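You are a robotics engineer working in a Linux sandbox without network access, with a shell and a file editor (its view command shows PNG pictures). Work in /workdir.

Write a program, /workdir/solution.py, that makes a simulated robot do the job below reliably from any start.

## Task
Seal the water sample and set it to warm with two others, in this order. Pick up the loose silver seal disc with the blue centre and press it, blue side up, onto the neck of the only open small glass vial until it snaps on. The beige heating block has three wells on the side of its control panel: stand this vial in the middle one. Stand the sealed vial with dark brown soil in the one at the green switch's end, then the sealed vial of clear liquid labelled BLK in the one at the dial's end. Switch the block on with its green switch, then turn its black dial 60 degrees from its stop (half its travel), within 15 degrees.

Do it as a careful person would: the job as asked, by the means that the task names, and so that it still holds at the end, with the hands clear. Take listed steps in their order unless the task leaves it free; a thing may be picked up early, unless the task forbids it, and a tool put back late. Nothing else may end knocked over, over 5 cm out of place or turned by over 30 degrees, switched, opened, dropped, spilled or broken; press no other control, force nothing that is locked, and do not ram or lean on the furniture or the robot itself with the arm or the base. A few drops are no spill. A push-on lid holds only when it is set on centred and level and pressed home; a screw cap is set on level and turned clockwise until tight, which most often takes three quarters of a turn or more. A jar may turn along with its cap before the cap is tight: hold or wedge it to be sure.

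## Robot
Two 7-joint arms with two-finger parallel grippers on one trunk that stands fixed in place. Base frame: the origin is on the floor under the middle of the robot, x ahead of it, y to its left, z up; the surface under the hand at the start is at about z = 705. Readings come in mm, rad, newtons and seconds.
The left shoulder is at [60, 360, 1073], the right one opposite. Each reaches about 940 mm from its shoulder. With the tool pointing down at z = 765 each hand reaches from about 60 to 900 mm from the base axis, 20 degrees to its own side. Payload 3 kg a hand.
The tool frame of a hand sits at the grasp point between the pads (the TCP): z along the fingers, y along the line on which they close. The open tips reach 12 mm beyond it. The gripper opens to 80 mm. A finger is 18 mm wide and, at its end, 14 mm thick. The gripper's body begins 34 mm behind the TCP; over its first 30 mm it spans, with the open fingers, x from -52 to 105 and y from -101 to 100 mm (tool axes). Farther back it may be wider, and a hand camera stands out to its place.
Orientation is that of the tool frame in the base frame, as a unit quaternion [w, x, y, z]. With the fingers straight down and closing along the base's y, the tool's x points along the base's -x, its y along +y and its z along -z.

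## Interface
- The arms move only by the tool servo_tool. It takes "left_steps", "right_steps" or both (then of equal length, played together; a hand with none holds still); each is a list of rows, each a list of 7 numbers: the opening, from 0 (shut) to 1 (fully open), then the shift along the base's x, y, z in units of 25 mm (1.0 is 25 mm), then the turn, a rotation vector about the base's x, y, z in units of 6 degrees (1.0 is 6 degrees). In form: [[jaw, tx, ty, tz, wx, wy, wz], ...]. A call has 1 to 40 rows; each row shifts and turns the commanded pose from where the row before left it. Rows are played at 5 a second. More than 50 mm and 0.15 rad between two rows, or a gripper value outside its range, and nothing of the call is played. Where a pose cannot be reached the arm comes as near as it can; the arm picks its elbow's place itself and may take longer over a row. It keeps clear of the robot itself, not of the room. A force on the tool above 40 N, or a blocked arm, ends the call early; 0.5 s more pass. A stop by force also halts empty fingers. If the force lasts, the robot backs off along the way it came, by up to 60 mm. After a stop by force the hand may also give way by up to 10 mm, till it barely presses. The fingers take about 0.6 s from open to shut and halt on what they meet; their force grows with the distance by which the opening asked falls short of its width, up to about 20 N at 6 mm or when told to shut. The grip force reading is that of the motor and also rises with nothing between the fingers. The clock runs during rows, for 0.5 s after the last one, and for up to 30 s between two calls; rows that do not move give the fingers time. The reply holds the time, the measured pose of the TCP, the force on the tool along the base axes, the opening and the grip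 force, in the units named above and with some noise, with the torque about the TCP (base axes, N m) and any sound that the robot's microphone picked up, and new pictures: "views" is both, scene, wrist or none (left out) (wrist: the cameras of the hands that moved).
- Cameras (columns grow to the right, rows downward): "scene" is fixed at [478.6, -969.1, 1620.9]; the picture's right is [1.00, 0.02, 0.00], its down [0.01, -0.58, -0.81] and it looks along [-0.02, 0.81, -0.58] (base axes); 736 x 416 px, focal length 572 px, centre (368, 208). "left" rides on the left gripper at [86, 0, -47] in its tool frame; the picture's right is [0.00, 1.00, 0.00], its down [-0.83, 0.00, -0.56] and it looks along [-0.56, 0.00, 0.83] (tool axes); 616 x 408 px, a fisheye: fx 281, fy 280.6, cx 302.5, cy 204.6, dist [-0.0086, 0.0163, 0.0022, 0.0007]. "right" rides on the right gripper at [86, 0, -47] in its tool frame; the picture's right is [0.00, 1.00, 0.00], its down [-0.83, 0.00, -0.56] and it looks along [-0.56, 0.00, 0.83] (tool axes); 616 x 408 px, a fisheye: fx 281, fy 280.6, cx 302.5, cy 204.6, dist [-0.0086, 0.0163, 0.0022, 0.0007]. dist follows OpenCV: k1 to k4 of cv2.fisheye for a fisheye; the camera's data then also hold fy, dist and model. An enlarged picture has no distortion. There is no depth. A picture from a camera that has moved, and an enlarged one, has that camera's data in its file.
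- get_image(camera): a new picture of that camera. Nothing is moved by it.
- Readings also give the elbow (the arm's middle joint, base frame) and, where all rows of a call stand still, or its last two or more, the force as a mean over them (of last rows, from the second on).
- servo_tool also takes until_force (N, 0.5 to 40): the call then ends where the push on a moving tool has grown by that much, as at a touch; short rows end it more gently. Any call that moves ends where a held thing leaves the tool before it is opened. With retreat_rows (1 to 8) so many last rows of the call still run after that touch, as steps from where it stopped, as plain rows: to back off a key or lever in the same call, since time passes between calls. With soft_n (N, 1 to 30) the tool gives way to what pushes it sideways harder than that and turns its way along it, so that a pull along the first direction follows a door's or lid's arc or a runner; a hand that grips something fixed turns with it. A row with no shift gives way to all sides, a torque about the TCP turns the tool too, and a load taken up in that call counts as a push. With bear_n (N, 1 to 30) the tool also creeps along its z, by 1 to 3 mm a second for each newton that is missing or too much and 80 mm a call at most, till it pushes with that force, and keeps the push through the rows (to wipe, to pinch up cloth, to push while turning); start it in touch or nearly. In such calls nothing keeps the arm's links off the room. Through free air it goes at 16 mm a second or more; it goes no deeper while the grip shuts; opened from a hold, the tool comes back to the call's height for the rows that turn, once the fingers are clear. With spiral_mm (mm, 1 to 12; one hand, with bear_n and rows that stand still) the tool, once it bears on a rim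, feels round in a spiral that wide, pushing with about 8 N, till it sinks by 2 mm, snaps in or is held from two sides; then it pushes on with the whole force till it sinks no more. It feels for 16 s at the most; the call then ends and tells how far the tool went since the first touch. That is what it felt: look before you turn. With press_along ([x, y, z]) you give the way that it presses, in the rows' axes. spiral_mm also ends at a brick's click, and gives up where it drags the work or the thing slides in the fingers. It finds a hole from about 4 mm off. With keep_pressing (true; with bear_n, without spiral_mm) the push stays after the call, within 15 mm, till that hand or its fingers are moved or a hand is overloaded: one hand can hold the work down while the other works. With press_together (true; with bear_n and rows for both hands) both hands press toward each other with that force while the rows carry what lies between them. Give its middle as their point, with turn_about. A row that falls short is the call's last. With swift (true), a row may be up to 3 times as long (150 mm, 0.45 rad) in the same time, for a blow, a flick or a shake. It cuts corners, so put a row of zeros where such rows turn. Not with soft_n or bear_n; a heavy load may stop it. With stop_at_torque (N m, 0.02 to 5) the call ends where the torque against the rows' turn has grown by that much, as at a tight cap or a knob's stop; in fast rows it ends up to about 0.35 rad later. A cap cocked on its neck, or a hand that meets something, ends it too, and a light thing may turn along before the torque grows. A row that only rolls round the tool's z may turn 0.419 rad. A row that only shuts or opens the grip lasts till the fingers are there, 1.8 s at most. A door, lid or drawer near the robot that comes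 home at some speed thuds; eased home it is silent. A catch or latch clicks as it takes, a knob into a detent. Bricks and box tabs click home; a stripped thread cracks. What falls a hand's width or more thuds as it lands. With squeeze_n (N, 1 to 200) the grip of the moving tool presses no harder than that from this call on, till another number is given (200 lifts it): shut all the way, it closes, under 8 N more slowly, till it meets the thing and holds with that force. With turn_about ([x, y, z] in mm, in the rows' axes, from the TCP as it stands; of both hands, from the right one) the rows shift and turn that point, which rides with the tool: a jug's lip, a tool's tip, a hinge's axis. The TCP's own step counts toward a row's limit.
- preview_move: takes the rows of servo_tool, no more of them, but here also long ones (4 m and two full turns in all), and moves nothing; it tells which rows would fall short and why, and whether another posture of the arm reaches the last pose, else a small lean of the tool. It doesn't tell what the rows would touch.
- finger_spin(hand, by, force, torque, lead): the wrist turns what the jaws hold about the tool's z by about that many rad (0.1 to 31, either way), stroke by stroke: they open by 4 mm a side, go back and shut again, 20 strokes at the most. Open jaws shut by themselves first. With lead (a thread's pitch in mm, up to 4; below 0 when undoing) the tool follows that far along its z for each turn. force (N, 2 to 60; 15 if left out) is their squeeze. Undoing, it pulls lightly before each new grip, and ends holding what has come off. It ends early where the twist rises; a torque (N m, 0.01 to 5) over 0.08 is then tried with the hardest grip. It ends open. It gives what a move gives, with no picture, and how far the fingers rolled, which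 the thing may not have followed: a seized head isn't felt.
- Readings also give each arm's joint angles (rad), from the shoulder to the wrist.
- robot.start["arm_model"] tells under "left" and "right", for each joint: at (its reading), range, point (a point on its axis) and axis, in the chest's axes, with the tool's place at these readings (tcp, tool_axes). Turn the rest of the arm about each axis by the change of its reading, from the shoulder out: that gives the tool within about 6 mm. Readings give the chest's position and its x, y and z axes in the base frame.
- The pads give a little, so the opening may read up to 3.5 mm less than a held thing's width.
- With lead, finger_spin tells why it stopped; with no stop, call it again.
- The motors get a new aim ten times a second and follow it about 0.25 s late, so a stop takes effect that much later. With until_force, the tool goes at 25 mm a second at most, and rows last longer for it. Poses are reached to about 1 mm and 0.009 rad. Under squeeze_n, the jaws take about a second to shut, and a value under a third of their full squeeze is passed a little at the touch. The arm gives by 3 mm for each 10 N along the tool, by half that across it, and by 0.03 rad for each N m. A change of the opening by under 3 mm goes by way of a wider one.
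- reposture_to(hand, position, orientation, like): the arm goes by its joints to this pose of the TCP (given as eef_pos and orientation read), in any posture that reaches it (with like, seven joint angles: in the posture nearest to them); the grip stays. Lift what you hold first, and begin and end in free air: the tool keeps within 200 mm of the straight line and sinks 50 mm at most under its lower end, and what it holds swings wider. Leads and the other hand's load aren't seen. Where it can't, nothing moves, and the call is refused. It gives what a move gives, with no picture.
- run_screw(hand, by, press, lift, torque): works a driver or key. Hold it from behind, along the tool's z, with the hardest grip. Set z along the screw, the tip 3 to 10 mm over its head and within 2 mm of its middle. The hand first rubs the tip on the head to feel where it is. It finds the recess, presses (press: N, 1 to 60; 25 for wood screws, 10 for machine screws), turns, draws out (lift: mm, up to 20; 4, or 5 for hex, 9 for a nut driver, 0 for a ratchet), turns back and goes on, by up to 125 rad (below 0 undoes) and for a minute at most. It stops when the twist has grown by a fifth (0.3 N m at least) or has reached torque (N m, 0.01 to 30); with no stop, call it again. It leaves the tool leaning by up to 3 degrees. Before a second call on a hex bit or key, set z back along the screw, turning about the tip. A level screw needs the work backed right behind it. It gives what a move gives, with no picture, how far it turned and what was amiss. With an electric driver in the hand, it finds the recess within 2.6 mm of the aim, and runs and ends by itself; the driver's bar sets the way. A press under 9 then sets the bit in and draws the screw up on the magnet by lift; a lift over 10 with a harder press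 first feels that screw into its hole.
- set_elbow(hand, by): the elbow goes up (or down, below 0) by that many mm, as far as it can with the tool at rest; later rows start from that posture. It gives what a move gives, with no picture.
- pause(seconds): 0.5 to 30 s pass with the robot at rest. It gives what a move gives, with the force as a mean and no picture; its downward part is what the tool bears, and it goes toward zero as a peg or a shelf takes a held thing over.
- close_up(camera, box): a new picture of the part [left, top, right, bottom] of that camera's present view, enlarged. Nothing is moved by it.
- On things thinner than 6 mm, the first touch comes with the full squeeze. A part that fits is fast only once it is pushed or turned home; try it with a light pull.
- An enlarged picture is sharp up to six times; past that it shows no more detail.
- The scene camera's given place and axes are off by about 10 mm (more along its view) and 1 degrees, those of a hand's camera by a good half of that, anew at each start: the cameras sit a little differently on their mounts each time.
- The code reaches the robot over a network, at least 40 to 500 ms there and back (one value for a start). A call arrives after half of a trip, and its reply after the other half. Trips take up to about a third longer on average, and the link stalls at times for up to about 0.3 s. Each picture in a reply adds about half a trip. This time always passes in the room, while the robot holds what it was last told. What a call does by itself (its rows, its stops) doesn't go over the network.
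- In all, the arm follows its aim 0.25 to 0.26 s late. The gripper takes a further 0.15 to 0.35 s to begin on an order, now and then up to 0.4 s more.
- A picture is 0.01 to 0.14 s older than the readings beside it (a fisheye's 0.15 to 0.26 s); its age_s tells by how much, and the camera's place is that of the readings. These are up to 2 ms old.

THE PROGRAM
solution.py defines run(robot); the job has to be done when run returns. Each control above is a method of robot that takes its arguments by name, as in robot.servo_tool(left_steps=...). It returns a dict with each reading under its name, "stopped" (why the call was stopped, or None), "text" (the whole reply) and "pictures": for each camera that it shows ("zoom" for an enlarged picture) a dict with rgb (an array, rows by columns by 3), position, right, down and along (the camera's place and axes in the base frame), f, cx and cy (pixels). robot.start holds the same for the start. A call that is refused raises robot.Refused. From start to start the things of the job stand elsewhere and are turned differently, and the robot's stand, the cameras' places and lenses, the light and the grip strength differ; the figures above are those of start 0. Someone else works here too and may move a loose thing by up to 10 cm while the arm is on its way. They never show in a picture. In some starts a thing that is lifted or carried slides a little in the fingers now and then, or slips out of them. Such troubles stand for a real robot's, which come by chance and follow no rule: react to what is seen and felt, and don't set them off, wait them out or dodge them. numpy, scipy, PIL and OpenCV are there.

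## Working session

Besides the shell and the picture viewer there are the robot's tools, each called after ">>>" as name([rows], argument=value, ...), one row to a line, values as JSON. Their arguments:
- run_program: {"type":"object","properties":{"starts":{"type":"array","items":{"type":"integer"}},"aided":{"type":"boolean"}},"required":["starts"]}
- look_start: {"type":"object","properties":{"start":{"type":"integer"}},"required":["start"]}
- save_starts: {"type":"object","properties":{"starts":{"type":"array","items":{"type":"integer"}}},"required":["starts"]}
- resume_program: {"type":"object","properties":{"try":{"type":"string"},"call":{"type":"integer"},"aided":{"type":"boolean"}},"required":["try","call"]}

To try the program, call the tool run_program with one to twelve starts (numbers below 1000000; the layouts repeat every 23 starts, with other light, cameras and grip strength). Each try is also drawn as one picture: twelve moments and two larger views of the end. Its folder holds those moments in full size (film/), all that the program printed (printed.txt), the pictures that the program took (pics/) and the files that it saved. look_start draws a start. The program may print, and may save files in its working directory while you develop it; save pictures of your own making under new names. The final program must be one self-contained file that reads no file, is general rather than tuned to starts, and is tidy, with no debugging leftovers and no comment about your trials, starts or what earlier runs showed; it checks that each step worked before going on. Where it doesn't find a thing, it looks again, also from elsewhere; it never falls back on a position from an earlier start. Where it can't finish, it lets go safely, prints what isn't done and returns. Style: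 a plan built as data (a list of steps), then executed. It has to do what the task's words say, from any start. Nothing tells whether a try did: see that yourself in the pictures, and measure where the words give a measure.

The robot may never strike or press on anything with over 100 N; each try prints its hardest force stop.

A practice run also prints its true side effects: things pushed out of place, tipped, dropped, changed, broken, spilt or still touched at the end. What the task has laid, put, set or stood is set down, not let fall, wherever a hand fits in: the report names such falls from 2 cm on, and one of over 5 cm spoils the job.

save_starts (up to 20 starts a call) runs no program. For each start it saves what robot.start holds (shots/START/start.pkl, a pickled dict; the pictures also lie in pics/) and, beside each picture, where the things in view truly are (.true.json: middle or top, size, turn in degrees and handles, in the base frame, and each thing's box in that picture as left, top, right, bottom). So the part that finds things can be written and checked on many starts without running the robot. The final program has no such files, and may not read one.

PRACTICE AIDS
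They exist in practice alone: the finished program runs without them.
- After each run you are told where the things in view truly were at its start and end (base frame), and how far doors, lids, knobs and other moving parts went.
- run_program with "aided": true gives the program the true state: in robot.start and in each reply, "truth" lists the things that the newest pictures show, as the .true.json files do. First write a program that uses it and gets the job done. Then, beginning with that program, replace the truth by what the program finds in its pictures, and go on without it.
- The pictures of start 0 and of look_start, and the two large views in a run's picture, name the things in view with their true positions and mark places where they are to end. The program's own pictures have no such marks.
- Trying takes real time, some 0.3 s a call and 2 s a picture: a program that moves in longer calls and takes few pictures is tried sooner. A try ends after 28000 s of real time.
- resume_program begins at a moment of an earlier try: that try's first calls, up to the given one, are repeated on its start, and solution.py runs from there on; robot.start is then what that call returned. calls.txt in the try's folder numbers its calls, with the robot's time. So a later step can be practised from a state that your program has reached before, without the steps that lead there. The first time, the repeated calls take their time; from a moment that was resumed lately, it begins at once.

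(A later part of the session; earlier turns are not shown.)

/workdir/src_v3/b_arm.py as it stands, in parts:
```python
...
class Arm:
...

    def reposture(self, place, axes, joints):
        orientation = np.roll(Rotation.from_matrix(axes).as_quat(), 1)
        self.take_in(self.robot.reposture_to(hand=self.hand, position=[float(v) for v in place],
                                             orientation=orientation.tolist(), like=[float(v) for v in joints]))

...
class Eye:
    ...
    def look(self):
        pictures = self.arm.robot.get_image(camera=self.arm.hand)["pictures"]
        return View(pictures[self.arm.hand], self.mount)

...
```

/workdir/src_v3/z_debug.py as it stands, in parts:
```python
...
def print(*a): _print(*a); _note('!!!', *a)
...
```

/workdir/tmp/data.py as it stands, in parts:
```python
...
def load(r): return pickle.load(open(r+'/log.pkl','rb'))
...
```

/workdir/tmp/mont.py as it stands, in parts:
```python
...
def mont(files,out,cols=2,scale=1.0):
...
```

>>> run_program(starts=[60,61,62,63,64,65])

```text
start 60: the program ran to its end; ended at 306 s after 194 calls; force stops 0; side effects: none; picture: runs/050_start60/film.png
truly, at the start (base frame, mm): uncrimped water vial middle [430.0, -70.0, 742.0], turned -90.0 degrees; middle front block well top [831.0, 110.0, 791.0], turned -90.0 degrees; uncrimped soil vial middle [430.0, 100.0, 742.0], turned -90.0 degrees; left front block well top [831.0, 152.0, 791.0], turned -90.0 degrees; blank headspace vial middle [310.0, 242.0, 743.0], turned -125.0 degrees; right front block well top [831.0, 68.0, 791.0], turned -90.0 degrees; heating block switch middle [744.0, 182.0, 747.0], turned to -7.0 degrees (shut -7.0, open 7.0); block temperature dial middle [742.0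, 50.0, 752.0], turned to 0.0 degrees (shut 0.0, open 120.0); crimper lever middle [861.0, -178.0, 1029.0], turned to -0.0 degrees (shut 0.0, open 60.0); yellow tube cap middle [584.0, 274.0, 803.0], turned -84.0 degrees; blue-capped sample tube middle [584.0, 338.0, 759.0], turned -108.0 degrees; green-capped sample tube middle [584.0, 306.0, 759.0], turned -71.0 degrees; red-capped sample tube middle [584.0, 370.0, 759.0], turned -108.0 degrees; yellow-capped sample tube middle [584.0, 274.0, 757.0], turned -84.0 degrees; empty tube middle [616.0, 338.0, 759.0], turned -100.0 degrees; dispenser plunger middle [870.0, -380.0, 1007.0], slid to -0.0 (shut 0.0, open 28.0)
truly, at the end (base frame, mm): uncrimped water vial middle [831.0, 109.0, 828.0], turned -141.0 degrees; middle front block well top [831.0, 110.0, 791.0], turned -90.0 degrees; uncrimped soil vial middle [831.0, 152.0, 828.0], turned -150.0 degrees; left front block well top [831.0, 152.0, 791.0], turned -90.0 degrees; blank headspace vial middle [831.0, 68.0, 829.0], turned 137.0 degrees; right front block well top [831.0, 68.0, 791.0], turned -90.0 degrees; heating block switch middle [745.0, 182.0, 747.0], turned to 7.0 degrees (shut -7.0, open 7.0); block temperature dial middle [742.0, 50.0, 752.0], turned to 60.2 degrees (shut 0.0, open 120.0); yellow tube cap middle [584.0, 274.0, 803.0], turned -84.0 degrees; orange-capped sample tube middle [584.0, 242.0, 759.0], turned -100.0 degrees; headspace vial middle [618.0, 82.0, 747.0], turned -105.0 degrees; empty tube middle [616.0, 242.0, 759.0], turned -96.0 degrees; crimped oil vial middle [582.0, 10.0, 747.0], turned -104.0 degrees; headspace vial middle [618.0, 46.0, 747.0], turned -68.0 degrees; yellow-capped sample tube middle [584.0, 274.0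, 757.0], turned -84.0 degrees; empty tube middle [616.0, 274.0, 759.0], turned -76.0 degrees
truly, parts that move: heating block switch turns from -7 (shut) to 7 (open) degrees: -7 at the start, -7 to 7 on the way, 7 at the end; block temperature dial turns from 0 (shut) to 120 (open) degrees: 0 at the start, 0 to 60.2 on the way, 60.2 at the end; crimper lever turns from 0 (shut) to 60 (open) degrees: -0 at the start, -0 to -0 on the way, -0 at the end; dispenser plunger slides from 0 (shut) to 28 (open) mm: -0 at the start, -0 to -0 on the way, -0 at the end; crimper jaw slides from 0 (shut) to 27 (open) mm: -0 at the start, -0 to -0 on the way, -0 at the end

start 61: the program ran to its end; ended at 345 s after 207 calls; force stops 1, the hardest at 40 N; side effects: none; picture: runs/050_start61/film.png
truly, at the start (base frame, mm): uncrimped water vial middle [480.0, -120.0, 742.0], turned -90.0 degrees; middle front block well top [881.0, 60.0, 791.0], turned -90.0 degrees; uncrimped soil vial middle [480.0, 50.0, 742.0], turned -90.0 degrees; left front block well top [881.0, 102.0, 791.0], turned -90.0 degrees; blank headspace vial middle [478.0, 265.0, 743.0], turned 11.0 degrees; right front block well top [881.0, 18.0, 791.0], turned -90.0 degrees; heating block switch middle [794.0, 132.0, 747.0], turned to -7.0 degrees (shut -7.0, open 7.0); block temperature dial middle [792.0, 0.0, 752.0], turned to 0.0 degrees (shut 0.0, open 120.0); crimper lever middle [911.0, -228.0, 1029.0], turned to -0.0 degrees (shut 0.0, open 60.0); yellow tube cap middle [634.0, 224.0, 803.0], turned -84.0 degrees; crimper jaw middle [860.0, -200.0, 838.0], slid to -0.0 (shut 0.0, open 27.0); red-capped sample tube middle [634.0, 320.0, 759.0], turned -108.0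 degrees; blue-capped sample tube middle [634.0, 288.0, 759.0], turned -108.0 degrees; empty tube middle [666.0, 320.0, 759.0], turned -87.0 degrees; empty tube middle [666.0, 288.0, 759.0], turned -100.0 degrees; green-capped sample tube middle [634.0, 256.0, 759.0], turned -71.0 degrees
truly, at the end (base frame, mm): uncrimped water vial middle [880.0, 61.0, 828.0], turned -135.0 degrees; middle front block well top [881.0, 60.0, 791.0], turned -90.0 degrees; uncrimped soil vial middle [882.0, 103.0, 828.0], turned -149.0 degrees; left front block well top [881.0, 102.0, 791.0], turned -90.0 degrees; blank headspace vial middle [881.0, 18.0, 829.0], turned -33.0 degrees; right front block well top [881.0, 18.0, 791.0], turned -90.0 degrees; heating block switch middle [795.0, 132.0, 747.0], turned to 7.0 degrees (shut -7.0, open 7.0); block temperature dial middle [792.0, 0.0, 752.0], turned to 60.4 degrees (shut 0.0, open 120.0); yellow tube cap middle [634.0, 224.0, 803.0], turned -84.0 degrees; orange-capped sample tube middle [634.0, 192.0, 759.0], turned -100.0 degrees; yellow-capped sample tube middle [634.0, 224.0, 757.0], turned -84.0 degrees; empty tube middle [666.0, 192.0, 759.0], turned -96.0 degrees; green-capped sample tube middle [634.0, 256.0, 759.0], turned -71.0 degrees; empty tube middle [666.0, 224.0, 759.0], turned -76.0 degrees; blue-capped sample tube middle [634.0, 288.0, 759.0], turned -108.0 degrees; headspace vial middle [668.0, 32.0, 747.0], turned -105.0 degrees
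truly, parts that move: heating block switch turns from -7 (shut) to 7 (open) degrees: -7 at the start, -7 to 7 on the way, 7 at the end; block temperature dial turns from 0 (shut) to 120 (open) degrees: 0 at the start, 0 to 60.4 on the way, 60.4 at the end; crimper lever turns from 0 (shut) to 60 (open) degrees: -0 at the start, -0 to -0 on the way, -0 at the end; crimper jaw slides from 0 (shut) to 27 (open) mm: -0 at the start, -0 to -0 on the way, -0 at the end

start 62: the program ran to its end; ended at 301 s after 211 calls; force stops 0; side effects: none; picture: runs/050_start62/film.png
truly, at the start (base frame, mm): uncrimped water vial middle [430.0, -70.0, 742.0], turned -90.0 degrees; middle front block well top [831.0, 110.0, 791.0], turned -90.0 degrees; uncrimped soil vial middle [430.0, 100.0, 742.0], turned -90.0 degrees; left front block well top [831.0, 152.0, 791.0], turned -90.0 degrees; blank headspace vial middle [427.0, 156.0, 743.0], turned -155.0 degrees; right front block well top [831.0, 68.0, 791.0], turned -90.0 degrees; heating block switch middle [744.0, 182.0, 747.0], turned to -7.0 degrees (shut -7.0, open 7.0); block temperature dial middle [742.0, 50.0, 752.0], turned to 0.0 degrees (shut 0.0, open 120.0); crimper lever middle [861.0, -178.0, 1029.0], turned to -0.0 degrees (shut 0.0, open 60.0); crimper jaw middle [810.0, -150.0, 838.0], slid to -0.0 (shut 0.0, open 27.0); yellow tube cap middle [584.0, 274.0, 803.0], turned -84.0 degrees; dispenser plunger middle [870.0, -380.0, 1007.0], slid to -0.0 (shut 0.0, open 28.0); solvent beaker middle [580.0, -230.0, 741.0], turned -90.0 degrees; empty tube middle [616.0, 338.0, 759.0], turned -100.0 degrees; blue-capped sample tube middle [584.0, 338.0, 759.0], turned -108.0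 degrees; empty tube middle [616.0, 370.0, 759.0], turned -87.0 degrees
truly, at the end (base frame, mm): uncrimped water vial middle [831.0, 111.0, 828.0], turned -140.0 degrees; middle front block well top [831.0, 110.0, 791.0], turned -90.0 degrees; uncrimped soil vial middle [833.0, 153.0, 828.0], turned -171.0 degrees; left front block well top [831.0, 152.0, 791.0], turned -90.0 degrees; blank headspace vial middle [830.0, 69.0, 829.0], turned 167.0 degrees; right front block well top [831.0, 68.0, 791.0], turned -90.0 degrees; heating block switch middle [745.0, 182.0, 747.0], turned to 7.0 degrees (shut -7.0, open 7.0); block temperature dial middle [742.0, 50.0, 752.0], turned to 60.4 degrees (shut 0.0, open 120.0); yellow tube cap middle [584.0, 274.0, 803.0], turned -84.0 degrees; orange-capped sample tube middle [584.0, 242.0, 759.0], turned -100.0 degrees; headspace vial middle [618.0, 82.0, 747.0], turned -105.0 degrees; empty tube middle [616.0, 242.0, 759.0], turned -96.0 degrees; crimped oil vial middle [582.0, 10.0, 747.0], turned -104.0 degrees; headspace vial middle [618.0, 46.0, 747.0], turned -68.0 degrees; yellow-capped sample tube middle [584.0, 274.0, 757.0], turned -84.0 degrees; empty tube middle [616.0, 274.0, 759.0], turned -76.0 degrees
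truly, parts that move: heating block switch turns from -7 (shut) to 7 (open) degrees: -7 at the start, -7 to 7 on the way, 7 at the end; block temperature dial turns from 0 (shut) to 120 (open) degrees: 0 at the start, 0 to 60.4 on the way, 60.4 at the end; crimper lever turns from 0 (shut) to 60 (open) degrees: -0 at the start, -0 to -0 on the way, -0 at the end; crimper jaw slides from 0 (shut) to 27 (open) mm: -0 at the start, -0 to -0 on the way, -0 at the end; dispenser plunger slides from 0 (shut) to 28 (open) mm: -0 at the start, -0 to -0 on the way, -0 at the end

start 63: the program ran to its end; ended at 295 s after 202 calls; force stops 0; side effects: none; picture: runs/050_start63/film.png
truly, at the start (base frame, mm): uncrimped water vial middle [480.0, -120.0, 742.0], turned -90.0 degrees; middle front block well top [881.0, 60.0, 791.0], turned -90.0 degrees; uncrimped soil vial middle [480.0, 50.0, 742.0], turned -90.0 degrees; left front block well top [881.0, 102.0, 791.0], turned -90.0 degrees; blank headspace vial middle [450.0, 224.0, 743.0], turned -159.0 degrees; right front block well top [881.0, 18.0, 791.0], turned -90.0 degrees; heating block switch middle [794.0, 132.0, 747.0], turned to -7.0 degrees (shut -7.0, open 7.0); block temperature dial middle [792.0, 0.0, 752.0], turned to 0.0 degrees (shut 0.0, open 120.0); yellow tube cap middle [634.0, 224.0, 803.0], turned -84.0 degrees; green-capped sample tube middle [634.0, 256.0, 759.0], turned -71.0 degrees; blue-capped sample tube middle [634.0, 288.0, 759.0], turned -108.0 degrees; yellow-capped sample tube middle [634.0, 224.0, 757.0], turned -84.0 degrees; orange-capped sample tube middle [634.0, 192.0, 759.0], turned -100.0 degrees; red-capped sample tube middle [634.0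, 320.0, 759.0], turned -108.0 degrees; solvent beaker middle [630.0, -280.0, 741.0], turned -90.0 degrees; empty tube middle [666.0, 224.0, 759.0], turned -76.0 degrees
truly, at the end (base frame, mm): uncrimped water vial middle [879.0, 59.0, 828.0], turned -136.0 degrees; middle front block well top [881.0, 60.0, 791.0], turned -90.0 degrees; uncrimped soil vial middle [880.0, 102.0, 828.0], turned -150.0 degrees; left front block well top [881.0, 102.0, 791.0], turned -90.0 degrees; blank headspace vial middle [881.0, 18.0, 829.0], turned 163.0 degrees; right front block well top [881.0, 18.0, 791.0], turned -90.0 degrees; heating block switch middle [795.0, 132.0, 747.0], turned to 7.0 degrees (shut -7.0, open 7.0); block temperature dial middle [792.0, 0.0, 752.0], turned to 60.4 degrees (shut 0.0, open 120.0); yellow tube cap middle [634.0, 224.0, 803.0], turned -84.0 degrees; orange-capped sample tube middle [634.0, 192.0, 759.0], turned -100.0 degrees; yellow-capped sample tube middle [634.0, 224.0, 757.0], turned -84.0 degrees; empty tube middle [666.0, 192.0, 759.0], turned -96.0 degrees; green-capped sample tube middle [634.0, 256.0, 759.0], turned -71.0 degrees; empty tube middle [666.0, 224.0, 759.0], turned -76.0 degrees; blue-capped sample tube middle [634.0, 288.0, 759.0], turned -108.0 degrees; headspace vial middle [668.0, 32.0, 747.0], turned -105.0 degrees
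truly, parts that move: heating block switch turns from -7 (shut) to 7 (open) degrees: -7 at the start, -7 to 7 on the way, 7 at the end; block temperature dial turns from 0 (shut) to 120 (open) degrees: 0 at the start, 0 to 60.4 on the way, 60.4 at the end; crimper jaw slides from 0 (shut) to 27 (open) mm: -0 at the start, -0 to -0 on the way, -0 at the end

start 64: the program ran to its end; ended at 352 s after 227 calls; force stops 0; side effects: none; picture: runs/050_start64/film.png
truly, at the start (base frame, mm): uncrimped water vial middle [480.0, -70.0, 742.0], turned -90.0 degrees; middle front block well top [881.0, 110.0, 791.0], turned -90.0 degrees; uncrimped soil vial middle [480.0, 100.0, 742.0], turned -90.0 degrees; left front block well top [881.0, 152.0, 791.0], turned -90.0 degrees; blank headspace vial middle [553.0, 189.0, 743.0], turned 58.0 degrees; right front block well top [881.0, 68.0, 791.0], turned -90.0 degrees; heating block switch middle [794.0, 182.0, 747.0], turned to -7.0 degrees (shut -7.0, open 7.0); block temperature dial middle [792.0, 50.0, 752.0], turned to 0.0 degrees (shut 0.0, open 120.0); yellow tube cap middle [634.0, 274.0, 803.0], turned -84.0 degrees; crimper lever middle [911.0, -178.0, 1029.0], turned to -0.0 degrees (shut 0.0, open 60.0); green-capped sample tube middle [634.0, 306.0, 759.0], turned -71.0 degrees; blue-capped sample tube middle [634.0, 338.0, 759.0], turned -108.0 degrees; yellow-capped sample tube middle [634.0, 274.0, 757.0], turned -84.0 degrees; orange-capped sample tube middle [634.0, 242.0, 759.0], turned -100.0 degrees; red-capped sample tube middle [634.0, 370.0, 759.0], turned -108.0 degrees; empty tube middle [666.0, 274.0, 759.0], turned -76.0 degrees
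truly, at the end (base frame, mm): uncrimped water vial middle [879.0, 110.0, 828.0], turned -134.0 degrees; middle front block well top [881.0, 110.0, 791.0], turned -90.0 degrees; uncrimped soil vial middle [883.0, 152.0, 828.0], turned -150.0 degrees; left front block well top [881.0, 152.0, 791.0], turned -90.0 degrees; blank headspace vial middle [880.0, 69.0, 829.0], turned 30.0 degrees; right front block well top [881.0, 68.0, 791.0], turned -90.0 degrees; heating block switch middle [795.0, 182.0, 747.0], turned to 7.0 degrees (shut -7.0, open 7.0); block temperature dial middle [792.0, 50.0, 752.0], turned to 60.4 degrees (shut 0.0, open 120.0); yellow tube cap middle [634.0, 274.0, 803.0], turned -84.0 degrees; orange-capped sample tube middle [634.0, 242.0, 759.0], turned -100.0 degrees; crimped oil vial middle [632.0, 10.0, 747.0], turned -104.0 degrees; headspace vial middle [668.0, 82.0, 747.0], turned -105.0 degrees; yellow-capped sample tube middle [634.0, 274.0, 757.0], turned -84.0 degrees; empty tube middle [666.0, 242.0, 759.0], turned -96.0 degrees; headspace vial middle [668.0, 46.0, 747.0], turned -68.0 degrees; green-capped sample tube middle [634.0, 306.0, 759.0], turned -71.0 degrees
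truly, parts that move: heating block switch turns from -7 (shut) to 7 (open) degrees: -7 at the start, -7 to 7 on the way, 7 at the end; block temperature dial turns from 0 (shut) to 120 (open) degrees: 0 at the start, 0 to 60.4 on the way, 60.4 at the end; crimper lever turns from 0 (shut) to 60 (open) degrees: -0 at the start, -0 to -0 on the way, -0 at the end; crimper jaw slides from 0 (shut) to 27 (open) mm: -0 at the start, -0 to -0 on the way, -0 at the end

start 65: the program ran to its end; ended at 306 s after 221 calls; force stops 1, the hardest at 40 N; side effects: none; picture: runs/050_start65/film.png
truly, at the start (base frame, mm): uncrimped water vial middle [430.0, -70.0, 742.0], turned -90.0 degrees; middle front block well top [831.0, 110.0, 791.0], turned -90.0 degrees; uncrimped soil vial middle [430.0, 100.0, 742.0], turned -90.0 degrees; left front block well top [831.0, 152.0, 791.0], turned -90.0 degrees; blank headspace vial middle [366.0, 242.0, 743.0], turned -129.0 degrees; right front block well top [831.0, 68.0, 791.0], turned -90.0 degrees; heating block switch middle [744.0, 182.0, 747.0], turned to -7.0 degrees (shut -7.0, open 7.0); block temperature dial middle [742.0, 50.0, 752.0], turned to 0.0 degrees (shut 0.0, open 120.0); yellow tube cap middle [584.0, 274.0, 803.0], turned -84.0 degrees; headspace vial middle [618.0, -62.0, 747.0], turned -107.0 degrees; solvent beaker middle [580.0, -230.0, 741.0], turned -90.0 degrees; headspace vial middle [618.0, -26.0, 747.0], turned -94.0 degrees; crimped oil vial middle [582.0, 10.0, 747.0], turned -104.0 degrees; blue-capped sample tube middle [584.0, 338.0, 759.0], turned -108.0 degrees; red-capped sample tube middle [584.0, 370.0, 759.0], turned -108.0 degrees; green-capped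 sample tube middle [584.0, 306.0, 759.0], turned -71.0 degrees
truly, at the end (base frame, mm): uncrimped water vial middle [831.0, 112.0, 828.0], turned -139.0 degrees; middle front block well top [831.0, 110.0, 791.0], turned -90.0 degrees; uncrimped soil vial middle [831.0, 153.0, 828.0], turned -147.0 degrees; left front block well top [831.0, 152.0, 791.0], turned -90.0 degrees; blank headspace vial middle [830.0, 69.0, 829.0], turned -167.0 degrees; right front block well top [831.0, 68.0, 791.0], turned -90.0 degrees; heating block switch middle [745.0, 182.0, 747.0], turned to 7.0 degrees (shut -7.0, open 7.0); block temperature dial middle [742.0, 50.0, 752.0], turned to 60.3 degrees (shut 0.0, open 120.0); yellow tube cap middle [584.0, 274.0, 803.0], turned -84.0 degrees; orange-capped sample tube middle [584.0, 242.0, 759.0], turned -100.0 degrees; headspace vial middle [618.0, 82.0, 747.0], turned -105.0 degrees; empty tube middle [616.0, 242.0, 759.0], turned -96.0 degrees; crimped oil vial middle [582.0, 10.0, 747.0], turned -104.0 degrees; headspace vial middle [618.0, 46.0, 747.0], turned -68.0 degrees; yellow-capped sample tube middle [584.0, 274.0, 757.0], turned -84.0 degrees; empty tube middle [616.0, 274.0, 759.0], turned -76.0 degrees
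truly, parts that move: heating block switch turns from -7 (shut) to 7 (open) degrees: -7 at the start, -7 to 7 on the way, 7 at the end; block temperature dial turns from 0 (shut) to 120 (open) degrees: 0 at the start, 0 to 60.3 on the way, 60.3 at the end; crimper jaw slides from 0 (shut) to 27 (open) mm: -0 at the start, -0 to -0 on the way, -0 at the end
```

```bash
cd /workdir && md5sum solution.py && wc -c runs/050_*/printed.txt
```

```text
825e579be5831d9e34fab14708a60174  solution.py
0 runs/050_start60/printed.txt
0 runs/050_start61/printed.txt
0 runs/050_start62/printed.txt
0 runs/050_start63/printed.txt
0 runs/050_start64/printed.txt
0 runs/050_start65/printed.txt
0 total
```

>>> run_program(starts=[66,67,68,69,70,71])

```text
start 66: the program ran to its end; ended at 279 s after 192 calls; force stops 1, the hardest at 40 N; side effects: none; picture: runs/051_start66/film.png
truly, at the start (base frame, mm): uncrimped water vial middle [380.0, -20.0, 742.0], turned -90.0 degrees; middle front block well top [781.0, 160.0, 791.0], turned -90.0 degrees; uncrimped soil vial middle [380.0, 150.0, 742.0], turned -90.0 degrees; left front block well top [781.0, 202.0, 791.0], turned -90.0 degrees; blank headspace vial middle [430.0, 212.0, 743.0], turned -67.0 degrees; right front block well top [781.0, 118.0, 791.0], turned -90.0 degrees; heating block switch middle [694.0, 232.0, 747.0], turned to -7.0 degrees (shut -7.0, open 7.0); block temperature dial middle [692.0, 100.0, 752.0], turned to 0.0 degrees (shut 0.0, open 120.0); crimper lever middle [811.0, -128.0, 1029.0], turned to -0.0 degrees (shut 0.0, open 60.0); crimper jaw middle [760.0, -100.0, 838.0], slid to -0.0 (shut 0.0, open 27.0); yellow tube cap middle [534.0, 324.0, 803.0], turned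 -84.0 degrees; dispenser plunger middle [820.0, -330.0, 1007.0], slid to -0.0 (shut 0.0, open 28.0); crimp cap middle [380.0, 150.0, 782.0], turned -90.0 degrees; orange-capped sample tube middle [534.0, 292.0, 759.0], turned -100.0 degrees; empty tube middle [566.0, 292.0, 759.0], turned -96.0 degrees; yellow-capped sample tube middle [534.0, 324.0, 757.0], turned -84.0 degrees
truly, at the end (base frame, mm): uncrimped water vial middle [781.0, 162.0, 828.0], turned -140.0 degrees; middle front block well top [781.0, 160.0, 791.0], turned -90.0 degrees; uncrimped soil vial middle [780.0, 202.0, 828.0], turned -150.0 degrees; left front block well top [781.0, 202.0, 791.0], turned -90.0 degrees; blank headspace vial middle [780.0, 117.0, 829.0], turned -105.0 degrees; right front block well top [781.0, 118.0, 791.0], turned -90.0 degrees; heating block switch middle [695.0, 232.0, 747.0], turned to 7.0 degrees (shut -7.0, open 7.0); block temperature dial middle [692.0, 100.0, 752.0], turned to 60.3 degrees (shut 0.0, open 120.0); crimped oil vial middle [532.0, 60.0, 747.0], turned -104.0 degrees; headspace vial middle [568.0, 132.0, 747.0], turned -105.0 degrees; headspace vial middle [568.0, 96.0, 747.0], turned -68.0 degrees; yellow tube cap middle [534.0, 324.0, 803.0], turned -84.0 degrees; headspace vial middle [568.0, 24.0, 747.0], turned -94.0 degrees; orange-capped sample tube middle [534.0, 292.0, 759.0], turned -100.0 degrees; headspace rack middle [550.0, 60.0, 722.0], turned -90.0 degrees; empty tube middle [566.0, 292.0, 759.0], turned -96.0 degrees
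truly, parts that move: heating block switch turns from -7 (shut) to 7 (open) degrees: -7 at the start, -7 to 7 on the way, 7 at the end; block temperature dial turns from 0 (shut) to 120 (open) degrees: 0 at the start, 0 to 60.3 on the way, 60.3 at the end; crimper lever turns from 0 (shut) to 60 (open) degrees: -0 at the start, -0 to -0 on the way, -0 at the end; crimper jaw slides from 0 (shut) to 27 (open) mm: -0 at the start, -0 to -0 on the way, -0 at the end; dispenser plunger slides from 0 (shut) to 28 (open) mm: -0 at the start, -0 to -0 on the way, -0 at the end

start 67: the program ran to its end; ended at 322 s after 212 calls; force stops 0; side effects: none; picture: runs/051_start67/film.png
truly, at the start (base frame, mm): uncrimped water vial middle [430.0, -70.0, 742.0], turned -90.0 degrees; middle front block well top [831.0, 110.0, 791.0], turned -90.0 degrees; uncrimped soil vial middle [430.0, 100.0, 742.0], turned -90.0 degrees; left front block well top [831.0, 152.0, 791.0], turned -90.0 degrees; blank headspace vial middle [334.0, 159.0, 743.0], turned -34.0 degrees; right front block well top [831.0, 68.0, 791.0], turned -90.0 degrees; heating block switch middle [744.0, 182.0, 747.0], turned to -7.0 degrees (shut -7.0, open 7.0); block temperature dial middle [742.0, 50.0, 752.0], turned to 0.0 degrees (shut 0.0, open 120.0); yellow tube cap middle [584.0, 274.0, 803.0], turned -84.0 degrees; orange-capped sample tube middle [584.0, 242.0, 759.0], turned -100.0 degrees; yellow-capped sample tube middle [584.0, 274.0, 757.0], turned -84.0 degrees; crimp cap middle [430.0, 100.0, 782.0], turned -90.0 degrees; green-capped sample tube middle [584.0, 306.0, 759.0], turned -71.0 degrees; empty tube middle [616.0, 242.0, 759.0], turned -96.0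 degrees; blue-capped sample tube middle [584.0, 338.0, 759.0], turned -108.0 degrees; empty tube middle [616.0, 274.0, 759.0], turned -76.0 degrees
truly, at the end (base frame, mm): uncrimped water vial middle [831.0, 110.0, 828.0], turned -141.0 degrees; middle front block well top [831.0, 110.0, 791.0], turned -90.0 degrees; uncrimped soil vial middle [831.0, 154.0, 828.0], turned -171.0 degrees; left front block well top [831.0, 152.0, 791.0], turned -90.0 degrees; blank headspace vial middle [832.0, 69.0, 829.0], turned -172.0 degrees; right front block well top [831.0, 68.0, 791.0], turned -90.0 degrees; heating block switch middle [745.0, 182.0, 747.0], turned to 7.0 degrees (shut -7.0, open 7.0); block temperature dial middle [742.0, 50.0, 752.0], turned to 60.4 degrees (shut 0.0, open 120.0); yellow tube cap middle [584.0, 274.0, 803.0], turned -84.0 degrees; orange-capped sample tube middle [584.0, 242.0, 759.0], turned -100.0 degrees; headspace vial middle [618.0, 82.0, 747.0], turned -105.0 degrees; empty tube middle [616.0, 242.0, 759.0], turned -96.0 degrees; crimped oil vial middle [582.0, 10.0, 747.0], turned -104.0 degrees; headspace vial middle [618.0, 46.0, 747.0], turned -68.0 degrees; yellow-capped sample tube middle [584.0, 274.0, 757.0], turned -84.0 degrees; empty tube middle [616.0, 274.0, 759.0], turned -76.0 degrees
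truly, parts that move: heating block switch turns from -7 (shut) to 7 (open) degrees: -7 at the start, -7 to 7 on the way, 7 at the end; block temperature dial turns from 0 (shut) to 120 (open) degrees: 0 at the start, 0 to 60.4 on the way, 60.4 at the end; crimper jaw slides from 0 (shut) to 27 (open) mm: -0 at the start, -0 to -0 on the way, -0 at the end

start 68: the program ran to its end; ended at 360 s after 275 calls; force stops 0; side effects: none; picture: runs/051_start68/film.png
truly, at the start (base frame, mm): uncrimped water vial middle [380.0, -20.0, 742.0], turned -90.0 degrees; middle front block well top [781.0, 160.0, 791.0], turned -90.0 degrees; uncrimped soil vial middle [380.0, 150.0, 742.0], turned -90.0 degrees; left front block well top [781.0, 202.0, 791.0], turned -90.0 degrees; blank headspace vial middle [474.0, 245.0, 743.0], turned -1.0 degrees; right front block well top [781.0, 118.0, 791.0], turned -90.0 degrees; heating block switch middle [694.0, 232.0, 747.0], turned to -7.0 degrees (shut -7.0, open 7.0); block temperature dial middle [692.0, 100.0, 752.0], turned to 0.0 degrees (shut 0.0, open 120.0); crimper lever middle [811.0, -128.0, 1029.0], turned to -0.0 degrees (shut 0.0, open 60.0); yellow tube cap middle [534.0, 324.0, 803.0], turned -84.0 degrees; dispenser plunger middle [820.0, -330.0, 1007.0], slid to -0.0 (shut 0.0, open 28.0); crimper jaw middle [760.0, -100.0, 838.0], slid to -0.0 (shut 0.0, open 27.0); red-capped sample tube middle [534.0, 420.0, 759.0], turned -108.0 degrees; blue-capped sample tube middle [534.0, 388.0, 759.0], turned -108.0 degrees; empty tube middle [566.0, 420.0, 759.0], turned -87.0 degrees; green-capped sample tube middle [534.0, 356.0, 759.0], turned -71.0 degrees
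truly, at the end (base frame, mm): uncrimped water vial middle [781.0, 162.0, 828.0], turned -136.0 degrees; middle front block well top [781.0, 160.0, 791.0], turned -90.0 degrees; uncrimped soil vial middle [780.0, 202.0, 828.0], turned -149.0 degrees; left front block well top [781.0, 202.0, 791.0], turned -90.0 degrees; blank headspace vial middle [783.0, 120.0, 829.0], turned -19.0 degrees; right front block well top [781.0, 118.0, 791.0], turned -90.0 degrees; heating block switch middle [695.0, 232.0, 747.0], turned to 7.0 degrees (shut -7.0, open 7.0); block temperature dial middle [692.0, 100.0, 752.0], turned to 60.3 degrees (shut 0.0, open 120.0); crimped oil vial middle [532.0, 60.0, 747.0], turned -104.0 degrees; headspace vial middle [568.0, 132.0, 747.0], turned -105.0 degrees; headspace vial middle [568.0, 96.0, 747.0], turned -68.0 degrees; yellow tube cap middle [534.0, 324.0, 803.0], turned -84.0 degrees; headspace vial middle [568.0, 24.0, 747.0], turned -94.0 degrees; orange-capped sample tube middle [534.0, 292.0, 759.0], turned -100.0 degrees; headspace rack middle [550.0, 60.0, 722.0], turned -90.0 degrees; empty tube middle [566.0, 292.0, 759.0], turned -96.0 degrees
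truly, parts that move: heating block switch turns from -7 (shut) to 7 (open) degrees: -7 at the start, -7 to 7 on the way, 7 at the end; block temperature dial turns from 0 (shut) to 120 (open) degrees: 0 at the start, 0 to 60.3 on the way, 60.3 at the end; crimper lever turns from 0 (shut) to 60 (open) degrees: -0 at the start, -0 to -0 on the way, -0 at the end; dispenser plunger slides from 0 (shut) to 28 (open) mm: -0 at the start, -0 to -0 on the way, -0 at the end; crimper jaw slides from 0 (shut) to 27 (open) mm: -0 at the start, -0 to -0 on the way, -0 at the end

start 69: the program ran to its end; ended at 312 s after 192 calls; force stops 1, the hardest at 40 N; side effects: none; picture: runs/051_start69/film.png
truly, at the start (base frame, mm): uncrimped water vial middle [430.0, -70.0, 742.0], turned -90.0 degrees; middle front block well top [831.0, 110.0, 791.0], turned -90.0 degrees; uncrimped soil vial middle [430.0, 100.0, 742.0], turned -90.0 degrees; left front block well top [831.0, 152.0, 791.0], turned -90.0 degrees; blank headspace vial middle [463.0, 262.0, 743.0], turned 147.0 degrees; right front block well top [831.0, 68.0, 791.0], turned -90.0 degrees; heating block switch middle [744.0, 182.0, 747.0], turned to -7.0 degrees (shut -7.0, open 7.0); block temperature dial middle [742.0, 50.0, 752.0], turned to 0.0 degrees (shut 0.0, open 120.0); yellow tube cap middle [584.0, 274.0, 803.0], turned -84.0 degrees; headspace vial middle [618.0, -62.0, 747.0], turned -107.0 degrees; solvent beaker middle [580.0, -230.0, 741.0], turned -90.0 degrees; headspace vial middle [618.0, -26.0, 747.0], turned -94.0 degrees; crimped oil vial middle [582.0, 10.0, 747.0], turned -104.0 degrees; green-capped sample tube middle [584.0, 306.0, 759.0],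 turned -71.0 degrees; orange-capped sample tube middle [584.0, 242.0, 759.0], turned -100.0 degrees; yellow-capped sample tube middle [584.0, 274.0, 757.0], turned -84.0 degrees
truly, at the end (base frame, mm): uncrimped water vial middle [831.0, 112.0, 828.0], turned -139.0 degrees; middle front block well top [831.0, 110.0, 791.0], turned -90.0 degrees; uncrimped soil vial middle [831.0, 153.0, 828.0], turned -149.0 degrees; left front block well top [831.0, 152.0, 791.0], turned -90.0 degrees; blank headspace vial middle [831.0, 67.0, 829.0], turned 109.0 degrees; right front block well top [831.0, 68.0, 791.0], turned -90.0 degrees; heating block switch middle [745.0, 182.0, 747.0], turned to 7.0 degrees (shut -7.0, open 7.0); block temperature dial middle [742.0, 50.0, 752.0], turned to 60.4 degrees (shut 0.0, open 120.0); yellow tube cap middle [584.0, 274.0, 803.0], turned -84.0 degrees; orange-capped sample tube middle [584.0, 242.0, 759.0], turned -100.0 degrees; headspace vial middle [618.0, 82.0, 747.0], turned -105.0 degrees; empty tube middle [616.0, 242.0, 759.0], turned -96.0 degrees; crimped oil vial middle [582.0, 10.0, 747.0], turned -104.0 degrees; headspace vial middle [618.0, 46.0, 747.0], turned -68.0 degrees; yellow-capped sample tube middle [584.0, 274.0, 757.0], turned -84.0 degrees; empty tube middle [616.0, 274.0, 759.0], turned -76.0 degrees
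truly, parts that move: heating block switch turns from -7 (shut) to 7 (open) degrees: -7 at the start, -7 to 7 on the way, 7 at the end; block temperature dial turns from 0 (shut) to 120 (open) degrees: 0 at the start, 0 to 60.4 on the way, 60.4 at the end; crimper jaw slides from 0 (shut) to 27 (open) mm: -0 at the start, -0 to -0 on the way, -0 at the end

start 70: the program ran to its end; ended at 358 s after 243 calls; force stops 0; side effects: none; picture: runs/051_start70/film.png
truly, at the start (base frame, mm): uncrimped water vial middle [430.0, -70.0, 742.0], turned -90.0 degrees; middle front block well top [831.0, 110.0, 791.0], turned -90.0 degrees; uncrimped soil vial middle [430.0, 100.0, 742.0], turned -90.0 degrees; left front block well top [831.0, 152.0, 791.0], turned -90.0 degrees; blank headspace vial middle [530.0, 158.0, 743.0], turned -168.0 degrees; right front block well top [831.0, 68.0, 791.0], turned -90.0 degrees; heating block switch middle [744.0, 182.0, 747.0], turned to -7.0 degrees (shut -7.0, open 7.0); block temperature dial middle [742.0, 50.0, 752.0], turned to 0.0 degrees (shut 0.0, open 120.0); crimper lever middle [861.0, -178.0, 1029.0], turned to -0.0 degrees (shut 0.0, open 60.0); yellow tube cap middle [584.0, 274.0, 803.0], turned -84.0 degrees; crimper jaw middle [810.0, -150.0, 838.0], slid to -0.0 (shut 0.0, open 27.0); red-capped sample tube middle [584.0, 370.0, 759.0], turned -108.0 degrees; blue-capped sample tube middle [584.0, 338.0, 759.0], turned -108.0 degrees; green-capped sample tube middle [584.0, 306.0, 759.0], turned -71.0 degrees; empty tube middle [616.0, 370.0, 759.0], turned -87.0 degrees; empty tube middle [616.0, 338.0, 759.0], turned -100.0 degrees
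truly, at the end (base frame, mm): uncrimped water vial middle [832.0, 110.0, 828.0], turned -139.0 degrees; middle front block well top [831.0, 110.0, 791.0], turned -90.0 degrees; uncrimped soil vial middle [830.0, 153.0, 828.0], turned -149.0 degrees; left front block well top [831.0, 152.0, 791.0], turned -90.0 degrees; blank headspace vial middle [833.0, 69.0, 829.0], turned -166.0 degrees; right front block well top [831.0, 68.0, 791.0], turned -90.0 degrees; heating block switch middle [745.0, 182.0, 747.0], turned to 7.0 degrees (shut -7.0, open 7.0); block temperature dial middle [742.0, 50.0, 752.0], turned to 60.3 degrees (shut 0.0, open 120.0); yellow tube cap middle [584.0, 274.0, 803.0], turned -84.0 degrees; orange-capped sample tube middle [584.0, 242.0, 759.0], turned -100.0 degrees; headspace vial middle [618.0, 82.0, 747.0], turned -105.0 degrees; empty tube middle [616.0, 242.0, 759.0], turned -96.0 degrees; crimped oil vial middle [582.0, 10.0, 747.0], turned -104.0 degrees; yellow-capped sample tube middle [584.0, 274.0, 757.0], turned -84.0 degrees; headspace vial middle [618.0, 46.0, 747.0], turned -68.0 degrees; empty tube middle [616.0, 274.0, 759.0], turned -76.0 degrees
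truly, parts that move: heating block switch turns from -7 (shut) to 7 (open) degrees: -7 at the start, -7 to 7 on the way, 7 at the end; block temperature dial turns from 0 (shut) to 120 (open) degrees: 0 at the start, 0 to 60.3 on the way, 60.3 at the end; crimper lever turns from 0 (shut) to 60 (open) degrees: -0 at the start, -0 to -0 on the way, -0 at the end; crimper jaw slides from 0 (shut) to 27 (open) mm: -0 at the start, -0 to -0 on the way, -0 at the end

start 71: the program ran to its end; ended at 315 s after 190 calls; force stops 0; side effects: none; picture: runs/051_start71/film.png
truly, at the start (base frame, mm): uncrimped water vial middle [430.0, -70.0, 742.0], turned -90.0 degrees; middle front block well top [831.0, 110.0, 791.0], turned -90.0 degrees; uncrimped soil vial middle [430.0, 100.0, 742.0], turned -90.0 degrees; left front block well top [831.0, 152.0, 791.0], turned -90.0 degrees; blank headspace vial middle [419.0, 254.0, 743.0], turned 141.0 degrees; right front block well top [831.0, 68.0, 791.0], turned -90.0 degrees; heating block switch middle [744.0, 182.0, 747.0], turned to -7.0 degrees (shut -7.0, open 7.0); block temperature dial middle [742.0, 50.0, 752.0], turned to 0.0 degrees (shut 0.0, open 120.0); crimper lever middle [861.0, -178.0, 1029.0], turned to -0.0 degrees (shut 0.0, open 60.0); yellow tube cap middle [584.0, 274.0, 803.0], turned -84.0 degrees; dispenser plunger middle [870.0, -380.0, 1007.0], slid to -0.0 (shut 0.0, open 28.0); green-capped sample tube middle [584.0, 306.0, 759.0], turned -71.0 degrees; blue-capped sample tube middle [584.0, 338.0, 759.0], turned -108.0 degrees; crimper jaw middle [810.0, -150.0, 838.0], slid to -0.0 (shut 0.0, open 27.0); red-capped sample tube middle [584.0, 370.0,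 759.0], turned -108.0 degrees; yellow-capped sample tube middle [584.0, 274.0, 757.0], turned -84.0 degrees
truly, at the end (base frame, mm): uncrimped water vial middle [831.0, 109.0, 828.0], turned -142.0 degrees; middle front block well top [831.0, 110.0, 791.0], turned -90.0 degrees; uncrimped soil vial middle [831.0, 152.0, 828.0], turned -146.0 degrees; left front block well top [831.0, 152.0, 791.0], turned -90.0 degrees; blank headspace vial middle [832.0, 68.0, 829.0], turned 103.0 degrees; right front block well top [831.0, 68.0, 791.0], turned -90.0 degrees; heating block switch middle [745.0, 182.0, 747.0], turned to 7.0 degrees (shut -7.0, open 7.0); block temperature dial middle [742.0, 50.0, 752.0], turned to 60.4 degrees (shut 0.0, open 120.0); yellow tube cap middle [584.0, 274.0, 803.0], turned -84.0 degrees; orange-capped sample tube middle [584.0, 242.0, 759.0], turned -100.0 degrees; headspace vial middle [618.0, 82.0, 747.0], turned -105.0 degrees; empty tube middle [616.0, 242.0, 759.0], turned -96.0 degrees; crimped oil vial middle [582.0, 10.0, 747.0], turned -104.0 degrees; headspace vial middle [618.0, 46.0, 747.0], turned -68.0 degrees; yellow-capped sample tube middle [584.0, 274.0, 757.0], turned -84.0 degrees; empty tube middle [616.0, 274.0, 759.0], turned -76.0 degrees
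truly, parts that move: heating block switch turns from -7 (shut) to 7 (open) degrees: -7 at the start, -7 to 7 on the way, 7 at the end; block temperature dial turns from 0 (shut) to 120 (open) degrees: 0 at the start, 0 to 60.4 on the way, 60.4 at the end; crimper lever turns from 0 (shut) to 60 (open) degrees: -0 at the start, -0 to -0 on the way, -0 at the end; dispenser plunger slides from 0 (shut) to 28 (open) mm: -0 at the start, -0 to -0 on the way, -0 at the end; crimper jaw slides from 0 (shut) to 27 (open) mm: -0 at the start, -0 to -0 on the way, -0 at the end
```

```bash
cd /workdir && md5sum solution.py && cat runs/05[01]_*/printed.txt | wc -c; ls runs/051_start66; grep -il "stop\|limit" runs/05[01]_*/calls.txt; tail -3 runs/051_start66/calls.txt; cat runs/051_start66/pics/$(ls runs/051_start66/pics | grep zoom.json | tail -1) | head -c 600; echo; cat tmp/mont.py; python3 - <<'E'
import glob,json,numpy as np,cv2,sys
sys.path.insert(0,'tmp')
from mont import mont
ims=[]
for d in sorted(glob.glob('runs/05[01]_start*')):
    best=None
    js=sorted(glob.glob(d+'/pics/*_left.json'))
    f=js[-1][:-5]+'.png'   # last wide hand picture: the check of the display
    im=cv2.imread(f); im=cv2.resize(im[0:230,150:560],None,fx=1.0,fy=1.0)
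    cv2.putText(im,d[-2:],(5,25),0,0.9,(0,0,255),2); ims.append(im)
mont(ims,'tmp/a.png',3,1.0)
E
```

```text
825e579be5831d9e34fab14708a60174  solution.py
0
calls.txt
film
film.png
pics
printed.txt
solution.py
190 275.2 s close_up
191 276.6 s servo_tool
192 279.4 s servo_tool
{"position": [696.0, 100.0, 898.7], "right": [0.0016, -1.0, 0.0025], "down": [-0.9999, -0.0017, -0.0172], "along": [0.0172, -0.0025, -0.9999], "f": 1754.0, "cx": 346.8, "cy": 194.3, "age_s": 0.231}
import sys,cv2,numpy as np
def mont(files,out,cols=2,scale=1.0):
    ims=[cv2.imread(f) if isinstance(f,str) else f for f in files]
    h=max(i.shape[0] for i in ims); w=max(i.shape[1] for i in ims)
    rows=(len(ims)+cols-1)//cols
    M=np.zeros((rows*h,cols*w,3),np.uint8)
    for k,i in enumerate(ims):
        M[k//cols*h:k//cols*h+i.shape[0],k%cols*w:k%cols*w+i.shape[1]]=i
    if scale!=1: M=cv2.resize(M,None,fx=scale,fy=scale,interpolation=cv2.INTER_AREA if scale<1 else cv2.INTER_CUBIC)
    cv2.imwrite(out,M)
if __name__=='__main__':
    mont(sys.argv[4:],sys.argv[1],int(sys.argv[2]),float(sys.argv[3]))
```

View /workdir/tmp/a.png

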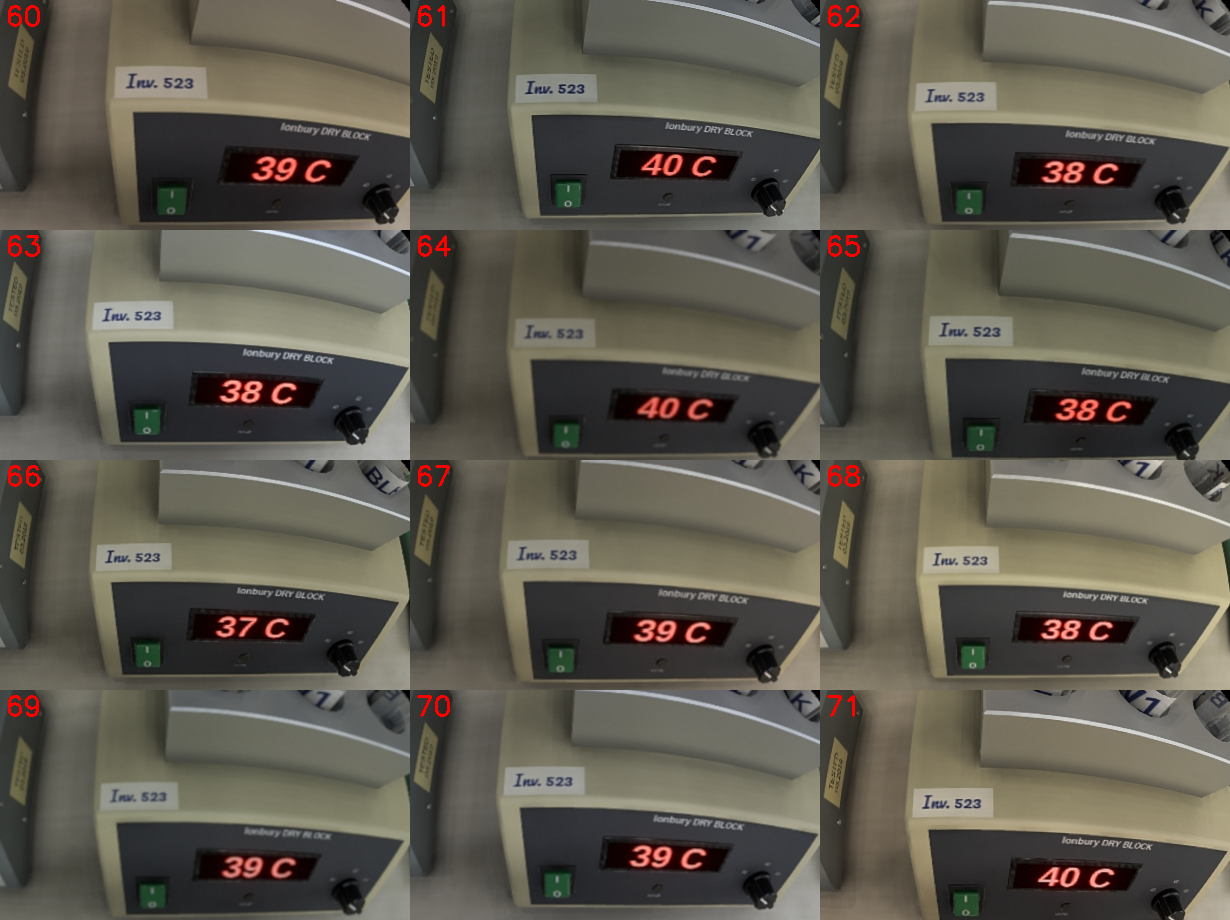

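```bash
cd /workdir && python3 - <<'E'
import glob,json,numpy as np,cv2,sys
sys.path.insert(0,'tmp')
from mont import mont
W={60:(831,110),61:(881,60),62:(831,110),63:(881,60),64:(881,110),65:(831,110),66:(781,160),67:(831,110),68:(781,160),69:(831,110),70:(831,110),71:(831,110)}
ims=[]
for d in sorted(glob.glob('runs/05[01]_start*')):
    top=np.array([*W[int(d[-2:])],867.]); js=sorted(glob.glob(d+'/pics/*_zoom.json'))
    for j in js[::-1]:
        c=json.load(open(j)); im=cv2.imread(j[:-5]+'.png'); p=np.array([c['right'],c['down'],c['along']])@(top-c['position'])
        if p[2]<20: continue
        u,v=p[:2]/p[2]*c['f']+(c['cx'],c['cy']); r=int(19*c['f']/p[2])
        if r*.6<u<im.shape[1]-r*.6 and r*.6<v<im.shape[0]-r*.6:
            im=cv2.resize(cv2.getRectSubPix(im,(2*r,2*r),(u,v)),(200,200),interpolation=cv2.INTER_AREA)
            cv2.putText(im,d[-2:]+' #'+j.split('/')[-1][:3],(5,18),0,0.55,(0,0,255),2); ims.append(im); break
    print(d[-2:], len(js), 'zooms;', sum('reposture' in l for l in open(d+'/calls.txt')), 'repostures; switch press->', end=' ')
    L=[l.split() for l in open(d+'/calls.txt') if l[0].isdigit()]
    k=[i for i,l in enumerate(L) if l[3]=='get_image'][-2]
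    print([round(float(b[1])-float(a[1]),1) for a,b in zip(L[k+1:k+9],L[k+2:k+10])])
mont(ims,'tmp/a.png',6,1.0)
E
```

```text
60 40 zooms; 11 repostures; switch press-> [1.7, 4.3, 1.1, 2.0, 1.3, 1.5, 0.1, 1.6]
61 41 zooms; 21 repostures; switch press-> [1.9, 0.9, 3.9, 1.2, 2.1, 1.4, 1.6, 0.2]
62 41 zooms; 11 repostures; switch press-> [1.6, 0.7, 3.9, 1.0, 2.0, 1.1, 1.4, 0.0]
63 42 zooms; 22 repostures; switch press-> [1.6, 0.8, 0.8, 0.8, 0.8, 0.8, 3.8, 1.0]
64 43 zooms; 21 repostures; switch press-> [1.9, 0.9, 0.9, 3.8, 1.2, 2.2, 1.4, 1.5]
65 43 zooms; 11 repostures; switch press-> [1.6, 0.7, 0.8, 4.1, 1.0, 1.9, 1.2, 1.6]
66 39 zooms; 16 repostures; switch press-> [1.6, 0.7, 3.6, 1.0, 2.0, 1.1, 1.4, 0.0]
67 42 zooms; 11 repostures; switch press-> [2.0, 0.8, 4.0, 1.0, 2.0, 1.3, 1.5, 0.1]
68 49 zooms; 26 repostures; switch press-> [1.7, 0.8, 4.2, 1.0, 2.0, 1.2, 1.4, 0.1]
69 40 zooms; 13 repostures; switch press-> [1.9, 0.9, 3.8, 1.1, 2.2, 1.3, 1.5, 0.2]
70 45 zooms; 18 repostures; switch press-> [1.8, 0.9, 0.9, 0.8, 0.9, 0.9, 4.1, 1.1]
71 39 zooms; 10 repostures; switch press-> [1.9, 1.0, 0.9, 3.9, 1.1, 2.2, 1.4, 1.5]
```

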